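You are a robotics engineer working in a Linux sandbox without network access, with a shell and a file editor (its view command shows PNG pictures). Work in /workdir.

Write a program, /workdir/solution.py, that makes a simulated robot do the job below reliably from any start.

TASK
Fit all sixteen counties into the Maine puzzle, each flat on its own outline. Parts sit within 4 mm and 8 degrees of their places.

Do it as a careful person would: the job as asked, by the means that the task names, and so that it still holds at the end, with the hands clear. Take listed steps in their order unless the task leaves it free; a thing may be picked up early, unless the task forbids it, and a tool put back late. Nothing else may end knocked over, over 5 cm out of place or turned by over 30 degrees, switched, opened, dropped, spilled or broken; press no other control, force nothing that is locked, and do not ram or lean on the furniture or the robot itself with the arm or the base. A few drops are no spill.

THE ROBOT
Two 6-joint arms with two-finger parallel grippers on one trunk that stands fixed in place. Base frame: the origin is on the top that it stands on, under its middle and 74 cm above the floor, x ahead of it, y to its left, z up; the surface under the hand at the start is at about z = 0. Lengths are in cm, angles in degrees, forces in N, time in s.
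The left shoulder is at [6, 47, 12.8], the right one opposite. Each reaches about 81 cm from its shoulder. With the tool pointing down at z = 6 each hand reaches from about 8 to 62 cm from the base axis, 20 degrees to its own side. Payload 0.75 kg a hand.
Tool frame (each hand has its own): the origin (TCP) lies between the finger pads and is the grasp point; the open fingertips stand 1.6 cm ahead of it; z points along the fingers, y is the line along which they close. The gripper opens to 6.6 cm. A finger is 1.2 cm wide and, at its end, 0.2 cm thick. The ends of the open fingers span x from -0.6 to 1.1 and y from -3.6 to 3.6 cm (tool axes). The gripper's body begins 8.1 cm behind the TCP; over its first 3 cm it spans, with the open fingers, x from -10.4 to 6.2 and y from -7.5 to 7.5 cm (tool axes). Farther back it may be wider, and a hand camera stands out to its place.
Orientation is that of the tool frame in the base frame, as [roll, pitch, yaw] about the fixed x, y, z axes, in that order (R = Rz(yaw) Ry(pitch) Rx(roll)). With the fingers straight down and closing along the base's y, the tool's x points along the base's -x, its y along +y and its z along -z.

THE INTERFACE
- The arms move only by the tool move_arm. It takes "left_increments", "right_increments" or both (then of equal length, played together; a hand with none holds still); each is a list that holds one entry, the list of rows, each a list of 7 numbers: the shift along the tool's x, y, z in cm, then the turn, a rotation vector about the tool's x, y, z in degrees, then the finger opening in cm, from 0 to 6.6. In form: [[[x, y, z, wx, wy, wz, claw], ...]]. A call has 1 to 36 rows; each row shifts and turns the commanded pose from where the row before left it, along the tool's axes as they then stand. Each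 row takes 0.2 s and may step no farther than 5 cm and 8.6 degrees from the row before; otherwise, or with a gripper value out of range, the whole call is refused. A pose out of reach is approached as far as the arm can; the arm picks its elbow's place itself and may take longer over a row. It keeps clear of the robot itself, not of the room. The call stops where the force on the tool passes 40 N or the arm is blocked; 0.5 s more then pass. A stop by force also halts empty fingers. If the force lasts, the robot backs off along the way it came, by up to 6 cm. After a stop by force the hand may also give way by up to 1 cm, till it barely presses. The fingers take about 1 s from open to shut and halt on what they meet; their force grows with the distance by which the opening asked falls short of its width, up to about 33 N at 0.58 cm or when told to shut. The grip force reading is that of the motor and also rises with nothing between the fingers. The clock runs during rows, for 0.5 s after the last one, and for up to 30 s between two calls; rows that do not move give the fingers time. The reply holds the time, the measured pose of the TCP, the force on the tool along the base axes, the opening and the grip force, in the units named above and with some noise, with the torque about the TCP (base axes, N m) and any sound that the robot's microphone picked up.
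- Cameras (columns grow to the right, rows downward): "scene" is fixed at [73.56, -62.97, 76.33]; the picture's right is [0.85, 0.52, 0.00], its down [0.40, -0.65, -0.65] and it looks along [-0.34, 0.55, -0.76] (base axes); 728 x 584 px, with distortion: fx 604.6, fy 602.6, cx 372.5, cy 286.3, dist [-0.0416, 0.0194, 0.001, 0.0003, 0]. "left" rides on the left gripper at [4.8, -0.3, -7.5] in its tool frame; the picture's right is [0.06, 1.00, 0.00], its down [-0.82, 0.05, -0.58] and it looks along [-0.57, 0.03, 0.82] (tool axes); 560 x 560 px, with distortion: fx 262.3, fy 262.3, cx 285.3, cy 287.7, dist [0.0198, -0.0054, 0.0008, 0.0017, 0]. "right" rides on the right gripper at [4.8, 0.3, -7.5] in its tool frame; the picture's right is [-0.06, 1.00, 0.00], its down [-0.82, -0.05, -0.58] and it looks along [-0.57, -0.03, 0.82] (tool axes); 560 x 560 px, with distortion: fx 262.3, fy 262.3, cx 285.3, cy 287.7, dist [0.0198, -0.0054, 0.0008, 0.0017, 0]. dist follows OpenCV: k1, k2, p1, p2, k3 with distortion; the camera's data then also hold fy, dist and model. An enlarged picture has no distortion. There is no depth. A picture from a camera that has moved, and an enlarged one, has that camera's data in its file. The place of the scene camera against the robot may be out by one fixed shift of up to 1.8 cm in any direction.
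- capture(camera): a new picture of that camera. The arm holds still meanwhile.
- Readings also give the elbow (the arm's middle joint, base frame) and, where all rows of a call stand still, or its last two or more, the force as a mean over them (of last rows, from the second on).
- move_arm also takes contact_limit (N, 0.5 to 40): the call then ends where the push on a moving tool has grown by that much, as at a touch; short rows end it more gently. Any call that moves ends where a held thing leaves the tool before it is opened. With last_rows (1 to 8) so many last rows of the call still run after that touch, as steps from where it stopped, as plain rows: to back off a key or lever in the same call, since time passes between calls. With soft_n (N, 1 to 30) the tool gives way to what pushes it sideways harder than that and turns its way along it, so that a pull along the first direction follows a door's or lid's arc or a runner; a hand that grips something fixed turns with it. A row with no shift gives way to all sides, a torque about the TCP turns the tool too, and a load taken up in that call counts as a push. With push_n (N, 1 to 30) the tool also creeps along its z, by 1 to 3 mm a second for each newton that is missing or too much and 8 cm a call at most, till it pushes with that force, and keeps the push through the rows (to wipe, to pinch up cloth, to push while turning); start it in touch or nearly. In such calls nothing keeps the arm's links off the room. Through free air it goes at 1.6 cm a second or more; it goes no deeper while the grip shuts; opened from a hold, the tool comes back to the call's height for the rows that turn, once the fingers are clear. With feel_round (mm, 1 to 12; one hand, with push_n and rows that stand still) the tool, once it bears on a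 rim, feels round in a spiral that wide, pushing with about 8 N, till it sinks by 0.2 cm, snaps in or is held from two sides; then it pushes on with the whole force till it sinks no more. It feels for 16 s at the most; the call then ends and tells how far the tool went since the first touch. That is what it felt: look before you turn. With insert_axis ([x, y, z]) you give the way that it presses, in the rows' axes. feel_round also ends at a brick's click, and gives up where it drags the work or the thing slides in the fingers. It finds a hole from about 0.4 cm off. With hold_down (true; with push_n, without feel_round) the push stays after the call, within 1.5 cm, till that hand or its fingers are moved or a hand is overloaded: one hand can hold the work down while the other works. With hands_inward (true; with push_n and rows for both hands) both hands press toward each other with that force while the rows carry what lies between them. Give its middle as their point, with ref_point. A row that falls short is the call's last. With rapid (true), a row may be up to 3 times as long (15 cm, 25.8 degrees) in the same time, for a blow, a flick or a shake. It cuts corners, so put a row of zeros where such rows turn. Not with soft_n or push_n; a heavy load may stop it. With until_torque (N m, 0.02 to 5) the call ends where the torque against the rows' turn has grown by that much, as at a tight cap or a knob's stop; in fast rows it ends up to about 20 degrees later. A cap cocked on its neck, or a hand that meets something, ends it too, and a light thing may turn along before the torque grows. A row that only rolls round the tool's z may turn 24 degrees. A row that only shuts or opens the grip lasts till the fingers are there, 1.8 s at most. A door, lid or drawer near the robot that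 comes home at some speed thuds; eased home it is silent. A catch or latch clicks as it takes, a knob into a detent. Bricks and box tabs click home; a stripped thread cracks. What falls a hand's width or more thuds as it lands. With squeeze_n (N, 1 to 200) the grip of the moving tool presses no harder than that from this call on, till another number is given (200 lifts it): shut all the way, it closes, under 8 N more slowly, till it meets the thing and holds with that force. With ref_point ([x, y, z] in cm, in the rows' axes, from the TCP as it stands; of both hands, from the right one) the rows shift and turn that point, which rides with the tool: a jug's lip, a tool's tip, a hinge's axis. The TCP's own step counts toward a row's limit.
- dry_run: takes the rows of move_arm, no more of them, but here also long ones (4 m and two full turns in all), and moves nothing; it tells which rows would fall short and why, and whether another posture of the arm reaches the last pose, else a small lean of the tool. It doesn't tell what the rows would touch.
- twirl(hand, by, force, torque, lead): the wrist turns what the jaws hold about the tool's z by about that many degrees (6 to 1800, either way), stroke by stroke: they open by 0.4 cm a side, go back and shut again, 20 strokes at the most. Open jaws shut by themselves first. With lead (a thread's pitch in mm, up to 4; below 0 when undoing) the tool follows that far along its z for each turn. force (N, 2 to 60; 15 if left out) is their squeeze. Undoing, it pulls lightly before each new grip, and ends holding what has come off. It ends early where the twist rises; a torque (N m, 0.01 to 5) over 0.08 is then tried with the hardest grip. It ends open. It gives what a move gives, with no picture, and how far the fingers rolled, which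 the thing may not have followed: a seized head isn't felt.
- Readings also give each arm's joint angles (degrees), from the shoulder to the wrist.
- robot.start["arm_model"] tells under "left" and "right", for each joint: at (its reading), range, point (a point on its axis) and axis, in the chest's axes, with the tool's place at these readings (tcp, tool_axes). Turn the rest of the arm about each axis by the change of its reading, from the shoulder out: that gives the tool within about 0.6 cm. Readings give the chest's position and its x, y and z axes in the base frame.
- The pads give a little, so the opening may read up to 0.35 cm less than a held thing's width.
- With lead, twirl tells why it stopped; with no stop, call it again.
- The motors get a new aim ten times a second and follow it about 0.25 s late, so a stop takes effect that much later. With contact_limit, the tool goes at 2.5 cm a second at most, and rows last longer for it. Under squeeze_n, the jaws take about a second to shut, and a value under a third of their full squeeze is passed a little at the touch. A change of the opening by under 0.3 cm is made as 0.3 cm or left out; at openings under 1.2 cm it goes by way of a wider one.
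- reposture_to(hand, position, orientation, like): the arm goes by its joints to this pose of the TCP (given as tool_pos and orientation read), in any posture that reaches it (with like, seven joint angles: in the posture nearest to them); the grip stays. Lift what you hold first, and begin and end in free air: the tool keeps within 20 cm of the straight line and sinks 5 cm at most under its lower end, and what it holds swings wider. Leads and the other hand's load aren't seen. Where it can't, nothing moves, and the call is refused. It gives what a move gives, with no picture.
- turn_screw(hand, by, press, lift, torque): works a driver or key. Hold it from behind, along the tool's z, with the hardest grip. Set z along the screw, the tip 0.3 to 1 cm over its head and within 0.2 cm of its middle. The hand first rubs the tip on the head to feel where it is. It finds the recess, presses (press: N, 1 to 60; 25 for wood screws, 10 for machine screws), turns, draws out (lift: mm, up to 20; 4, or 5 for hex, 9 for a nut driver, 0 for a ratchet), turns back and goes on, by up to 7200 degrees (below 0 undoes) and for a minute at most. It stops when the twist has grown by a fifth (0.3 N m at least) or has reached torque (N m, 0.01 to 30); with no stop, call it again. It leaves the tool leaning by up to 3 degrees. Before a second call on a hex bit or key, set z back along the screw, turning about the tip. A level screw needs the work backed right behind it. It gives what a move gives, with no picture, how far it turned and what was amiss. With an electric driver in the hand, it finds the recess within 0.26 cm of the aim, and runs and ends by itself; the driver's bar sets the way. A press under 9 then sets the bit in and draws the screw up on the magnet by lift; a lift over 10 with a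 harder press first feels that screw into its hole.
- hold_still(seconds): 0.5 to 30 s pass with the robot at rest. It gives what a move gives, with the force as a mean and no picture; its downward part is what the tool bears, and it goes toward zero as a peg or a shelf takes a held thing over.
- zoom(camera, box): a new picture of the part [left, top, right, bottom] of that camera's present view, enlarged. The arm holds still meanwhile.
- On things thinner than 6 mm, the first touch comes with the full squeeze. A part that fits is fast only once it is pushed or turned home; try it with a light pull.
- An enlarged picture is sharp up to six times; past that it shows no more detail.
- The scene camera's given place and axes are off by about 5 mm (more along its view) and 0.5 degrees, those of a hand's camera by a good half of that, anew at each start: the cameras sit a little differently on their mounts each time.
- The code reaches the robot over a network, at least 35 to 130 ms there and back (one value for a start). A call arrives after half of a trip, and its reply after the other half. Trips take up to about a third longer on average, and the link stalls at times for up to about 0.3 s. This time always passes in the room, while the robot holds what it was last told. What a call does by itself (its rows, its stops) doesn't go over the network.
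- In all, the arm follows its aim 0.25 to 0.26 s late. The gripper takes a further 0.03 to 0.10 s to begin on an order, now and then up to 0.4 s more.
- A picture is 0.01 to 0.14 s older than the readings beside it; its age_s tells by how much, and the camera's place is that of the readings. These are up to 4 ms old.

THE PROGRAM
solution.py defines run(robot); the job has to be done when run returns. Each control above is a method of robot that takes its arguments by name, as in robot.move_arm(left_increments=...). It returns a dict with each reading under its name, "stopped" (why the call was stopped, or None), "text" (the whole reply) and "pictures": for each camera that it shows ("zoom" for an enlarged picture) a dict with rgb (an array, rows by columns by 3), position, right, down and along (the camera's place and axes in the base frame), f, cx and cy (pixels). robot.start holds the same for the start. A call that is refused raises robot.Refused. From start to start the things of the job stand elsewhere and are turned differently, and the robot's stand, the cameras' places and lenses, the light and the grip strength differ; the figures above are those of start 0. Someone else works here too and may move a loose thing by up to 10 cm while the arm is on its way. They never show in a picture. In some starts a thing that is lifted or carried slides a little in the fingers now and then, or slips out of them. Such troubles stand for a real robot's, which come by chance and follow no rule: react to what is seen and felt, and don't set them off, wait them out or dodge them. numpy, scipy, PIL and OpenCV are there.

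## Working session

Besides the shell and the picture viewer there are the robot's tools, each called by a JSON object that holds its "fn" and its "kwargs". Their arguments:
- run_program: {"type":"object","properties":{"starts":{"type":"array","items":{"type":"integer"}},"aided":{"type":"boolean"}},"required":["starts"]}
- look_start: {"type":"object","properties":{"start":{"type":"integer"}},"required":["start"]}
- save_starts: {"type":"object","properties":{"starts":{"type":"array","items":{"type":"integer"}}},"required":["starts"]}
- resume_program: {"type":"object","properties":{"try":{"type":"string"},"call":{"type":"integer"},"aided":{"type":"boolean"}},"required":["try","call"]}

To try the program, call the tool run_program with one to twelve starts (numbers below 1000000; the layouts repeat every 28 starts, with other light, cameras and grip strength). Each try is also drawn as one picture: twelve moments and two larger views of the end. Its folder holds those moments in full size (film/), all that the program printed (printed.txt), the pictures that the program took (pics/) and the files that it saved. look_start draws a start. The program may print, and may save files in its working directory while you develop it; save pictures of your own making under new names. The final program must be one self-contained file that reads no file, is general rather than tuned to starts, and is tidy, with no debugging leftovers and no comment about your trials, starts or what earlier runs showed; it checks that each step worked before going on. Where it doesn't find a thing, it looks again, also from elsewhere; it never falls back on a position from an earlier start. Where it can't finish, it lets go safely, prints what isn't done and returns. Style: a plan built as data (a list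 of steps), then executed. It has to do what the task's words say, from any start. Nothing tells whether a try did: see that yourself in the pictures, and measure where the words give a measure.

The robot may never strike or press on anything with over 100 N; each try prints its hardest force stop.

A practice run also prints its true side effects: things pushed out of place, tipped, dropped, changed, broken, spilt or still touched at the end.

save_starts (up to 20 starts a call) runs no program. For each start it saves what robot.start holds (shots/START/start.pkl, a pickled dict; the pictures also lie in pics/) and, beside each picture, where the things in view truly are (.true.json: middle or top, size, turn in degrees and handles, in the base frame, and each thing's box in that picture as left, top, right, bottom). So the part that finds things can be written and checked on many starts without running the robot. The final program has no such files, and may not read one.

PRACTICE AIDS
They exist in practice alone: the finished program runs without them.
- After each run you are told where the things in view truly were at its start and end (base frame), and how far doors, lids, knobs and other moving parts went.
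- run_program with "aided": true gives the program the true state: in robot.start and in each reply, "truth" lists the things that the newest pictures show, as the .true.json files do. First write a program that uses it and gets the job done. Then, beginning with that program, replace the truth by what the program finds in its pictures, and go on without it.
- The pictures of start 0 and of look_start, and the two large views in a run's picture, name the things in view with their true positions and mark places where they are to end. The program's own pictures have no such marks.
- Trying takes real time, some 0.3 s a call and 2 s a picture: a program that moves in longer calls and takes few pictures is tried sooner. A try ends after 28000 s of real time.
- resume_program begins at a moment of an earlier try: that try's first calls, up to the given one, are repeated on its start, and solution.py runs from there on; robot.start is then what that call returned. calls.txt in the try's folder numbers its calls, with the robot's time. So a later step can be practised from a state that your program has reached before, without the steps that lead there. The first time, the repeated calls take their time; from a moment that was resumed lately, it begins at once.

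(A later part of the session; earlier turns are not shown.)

{"fn": "run_program", "kwargs": {"starts": [1072,1073,1074,1075]}}

```text
start 1072: the program ran to its end; ended at 907 s after 741 calls; force stops 0; side effects: none; picture: runs/046_start1072/film.png
truly, at the start (base frame, cm): puzzle frame middle [35.2, 2.8, 1.3], turned 91.0 degrees; aroostook piece middle [44.0, -26.1, 1.9], turned 77.0 degrees; somerset piece middle [37.9, 42.6, 1.9], turned -49.0 degrees; piscataquis piece middle [27.6, -27.2, 1.9], turned 1.0 degrees; penobscot piece middle [36.4, 23.8, 1.9], turned 115.0 degrees; washington piece middle [18.1, -35.5, 1.8], turned -111.0 degrees; oxford piece middle [27.2, 32.0, 1.9], turned 94.0 degrees; franklin piece middle [38.6, -37.2, 1.9], turned 65.0 degrees; hancock piece middle [14.8, 32.3, 1.6], turned -74.0 degrees; kennebec piece middle [48.7, -38.0, 1.9], turned -33.0 degrees; waldo piece middle [21.9, 23.5, 1.9], turned -26.0 degrees; cumberland piece middle [39.1, -14.9, 1.9], turned 93.0 degrees; york piece middle [49.2, 44.4, 1.9], turned 15.0 degrees; androscoggin piece middle [46.7, -14.4, 1.9], turned 123.0 degrees; lincoln piece middle [51.0, 24.1, 1.9], turned 5.0 degrees; sagadahoc piece middle [29.5, -38.8, 1.9], turned 100.0 degrees
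truly, at the end (base frame, cm): puzzle frame middle [35.2, 2.8, 1.3], turned 91.0 degrees; aroostook piece middle [26.6, 3.1, 2.6], turned 91.0 degrees; somerset piece middle [32.6, -1.9, 2.6], turned 91.0 degrees; piscataquis piece middle [31.3, 1.5, 2.6], turned 91.0 degrees; penobscot piece middle [33.3, 5.0, 2.6], turned 92.0 degrees; washington piece middle [36.4, 10.3, 2.6], turned 91.0 degrees; oxford piece middle [40.2, -6.2, 2.6], turned 91.0 degrees; franklin piece middle [36.7, -4.3, 2.6], turned 92.0 degrees; hancock piece middle [38.7, 6.7, 2.6], turned 91.0 degrees; kennebec piece middle [41.1, -0.6, 2.6], turned 91.0 degrees; waldo piece middle [40.2, 3.0, 2.6], turned 91.0 degrees; cumberland piece middle [45.9, -3.9, 2.6], turned 92.0 degrees; york piece middle [48.1, -5.5, 2.6], turned 91.0 degrees; androscoggin piece middle [42.5, -3.4, 2.6], turned 92.0 degrees; lincoln piece middle [44.1, 1.6, 2.6], turned 91.0 degrees; sagadahoc piece middle [45.2, -0.9, 2.6], turned 91.0 degrees
fit Aroostook: Aroostook is gone
All sixteen counties are in place.

start 1073: the program ran to its end; ended at 1103 s after 879 calls; force stops 0; side effects: none; picture: runs/046_start1073/film.png
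truly, at the start (base frame, cm): puzzle frame middle [48.5, 7.3, 1.3], turned 90.0 degrees; aroostook piece middle [56.6, -21.8, 1.9], turned 76.0 degrees; somerset piece middle [50.9, 43.6, 1.9], turned -174.0 degrees; piscataquis piece middle [38.3, -11.1, 1.9], turned -107.0 degrees; penobscot piece middle [50.2, 28.2, 1.9], turned 113.0 degrees; washington piece middle [32.4, -29.3, 1.9], turned 29.0 degrees; oxford piece middle [31.6, 31.4, 1.9], turned 127.0 degrees; franklin piece middle [50.8, -32.7, 1.9], turned 64.0 degrees; hancock piece middle [38.3, 42.9, 1.9], turned 88.0 degrees; kennebec piece middle [61.2, -29.7, 1.9], turned 55.0 degrees; waldo piece middle [28.7, 40.0, 1.3], turned 74.0 degrees; cumberland piece middle [51.9, -10.5, 1.9], turned 92.0 degrees; york piece middle [61.3, 38.8, 1.9], turned 109.0 degrees; androscoggin piece middle [63.7, -9.7, 1.9], turned 44.0 degrees; lincoln piece middle [62.3, 29.4, 1.9], turned -97.0 degrees; sagadahoc piece middle [41.7, -34.1, 1.9], turned 99.0 degrees
truly, at the end (base frame, cm): puzzle frame middle [48.5, 7.4, 1.3], turned 90.0 degrees; aroostook piece middle [39.9, 7.8, 2.6], turned 89.0 degrees; somerset piece middle [45.7, 2.7, 2.6], turned 90.0 degrees; piscataquis piece middle [44.6, 6.1, 2.6], turned 90.0 degrees; penobscot piece middle [46.5, 9.5, 2.6], turned 90.0 degrees; washington piece middle [49.9, 14.9, 2.6], turned 90.0 degrees; oxford piece middle [53.5, -1.7, 2.6], turned 90.0 degrees; franklin piece middle [49.8, 0.3, 2.6], turned 90.0 degrees; hancock piece middle [52.1, 11.2, 2.6], turned 90.0 degrees; kennebec piece middle [54.2, 3.9, 2.6], turned 90.0 degrees; waldo piece middle [53.4, 7.4, 2.6], turned 90.0 degrees; cumberland piece middle [59.0, 0.5, 2.6], turned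 89.0 degrees; york piece middle [61.1, -1.2, 2.6], turned 90.0 degrees; androscoggin piece middle [55.6, 1.0, 2.6], turned 89.0 degrees; lincoln piece middle [57.4, 5.9, 2.6], turned 88.0 degrees; sagadahoc piece middle [58.4, 3.3, 2.6], turned 90.0 degrees
fit Piscataquis: the piece slipped out
All sixteen counties are in place.

start 1074: the program ran to its end; ended at 990 s after 731 calls; force stops 0; side effects: none; picture: runs/046_start1074/film.png
truly, at the start (base frame, cm): puzzle frame middle [39.5, -3.0, 1.3], turned 90.0 degrees; aroostook piece middle [47.8, -32.0, 1.9], turned 76.0 degrees; somerset piece middle [42.6, 39.1, 1.9], turned 13.0 degrees; piscataquis piece middle [23.2, -27.2, 1.9], turned 74.0 degrees; penobscot piece middle [34.8, 15.6, 1.9], turned 100.0 degrees; washington piece middle [21.7, -40.8, 1.8], turned 150.0 degrees; oxford piece middle [32.0, 26.4, 1.9], turned 93.0 degrees; franklin piece middle [42.1, -43.0, 1.9], turned 64.0 degrees; hancock piece middle [27.6, 35.2, 1.9], turned 33.0 degrees; kennebec piece middle [51.7, -45.0, 1.9], turned 11.0 degrees; waldo piece middle [24.5, 18.6, 1.9], turned 135.0 degrees; cumberland piece middle [43.1, -20.8, 1.9], turned 92.0 degrees; york piece middle [55.7, 20.6, 1.9], turned 34.0 degrees; androscoggin piece middle [50.7, -20.4, 1.9], turned 122.0 degrees; lincoln piece middle [52.0, 14.3, 1.9], turned 110.0 degrees; sagadahoc piece middle [35.7, -33.5, 1.9], turned -125.0 degrees
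truly, at the end (base frame, cm): puzzle frame middle [39.6, -2.9, 1.3], turned 90.0 degrees; aroostook piece middle [31.0, -2.5, 2.6], turned 90.0 degrees; somerset piece middle [36.9, -7.6, 2.6], turned 91.0 degrees; piscataquis piece middle [35.7, -4.1, 2.6], turned 91.0 degrees; penobscot piece middle [37.7, -0.7, 2.6], turned 91.0 degrees; washington piece middle [40.9, 4.6, 2.6], turned 90.0 degrees; oxford piece middle [44.5, -12.0, 2.6], turned 90.0 degrees; franklin piece middle [41.0, -9.9, 2.6], turned 90.0 degrees; hancock piece middle [43.2, 0.9, 2.6], turned 90.0 degrees; kennebec piece middle [45.4, -6.4, 2.6], turned 89.0 degrees; waldo piece middle [44.6, -2.8, 2.6], turned 89.0 degrees; cumberland piece middle [50.2, -9.7, 2.6], turned 90.0 degrees; york piece middle [52.4, -11.4, 2.6], turned 90.0 degrees; androscoggin piece middle [46.8, -9.2, 2.6], turned 90.0 degrees; lincoln piece middle [48.5, -4.3, 2.6], turned 89.0 degrees; sagadahoc piece middle [49.5, -6.8, 2.6], turned 90.0 degrees
All sixteen counties are in place.

start 1075: the program ran to its end; ended at 977 s after 786 calls; force stops 0; side effects: none; picture: runs/046_start1075/film.png
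truly, at the start (base frame, cm): puzzle frame middle [49.5, 7.0, 1.3], turned 90.0 degrees; aroostook piece middle [57.8, -22.0, 1.9], turned 76.0 degrees; somerset piece middle [53.4, 44.3, 1.9], turned 62.0 degrees; piscataquis piece middle [36.6, -17.0, 1.9], turned -83.0 degrees; penobscot piece middle [51.1, 27.9, 1.9], turned 114.0 degrees; washington piece middle [40.4, -26.6, 1.9], turned 125.0 degrees; oxford piece middle [42.0, 36.4, 1.9], turned 93.0 degrees; franklin piece middle [56.9, -34.7, 1.9], turned 87.0 degrees; hancock piece middle [35.6, 25.9, 1.9], turned -26.0 degrees; kennebec piece middle [64.7, -33.9, 1.9], turned 51.0 degrees; waldo piece middle [31.3, 36.6, 1.7], turned -38.0 degrees; cumberland piece middle [53.1, -10.8, 1.9], turned 92.0 degrees; york piece middle [65.9, 37.3, 1.9], turned 108.0 degrees; androscoggin piece middle [63.9, -10.0, 1.9], turned -96.0 degrees; lincoln piece middle [62.0, 24.3, 1.9], turned 110.0 degrees; sagadahoc piece middle [39.0, -35.7, 1.9], turned -117.0 degrees
truly, at the end (base frame, cm): puzzle frame middle [49.5, 7.0, 1.3], turned 90.0 degrees; aroostook piece middle [41.0, 7.5, 2.6], turned 90.0 degrees; somerset piece middle [46.9, 2.4, 2.6], turned 90.0 degrees; piscataquis piece middle [45.7, 5.8, 2.6], turned 90.0 degrees; penobscot piece middle [47.6, 9.3, 2.6], turned 90.0 degrees; washington piece middle [50.9, 14.5, 2.6], turned 90.0 degrees; oxford piece middle [54.5, -2.0, 2.6], turned 90.0 degrees; franklin piece middle [51.0, 0.0, 2.6], turned 89.0 degrees; hancock piece middle [53.1, 10.8, 2.6], turned 90.0 degrees; kennebec piece middle [55.4, 3.6, 2.6], turned 90.0 degrees; waldo piece middle [54.4, 7.2, 2.6], turned 90.0 degrees; cumberland piece middle [60.1, 0.2, 2.6], turned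 90.0 degrees; york piece middle [62.3, -1.5, 2.6], turned 90.0 degrees; androscoggin piece middle [56.8, 0.8, 2.6], turned 90.0 degrees; lincoln piece middle [58.4, 5.8, 2.6], turned 90.0 degrees; sagadahoc piece middle [59.5, 3.2, 2.6], turned 90.0 degrees
All sixteen counties are in place.
```

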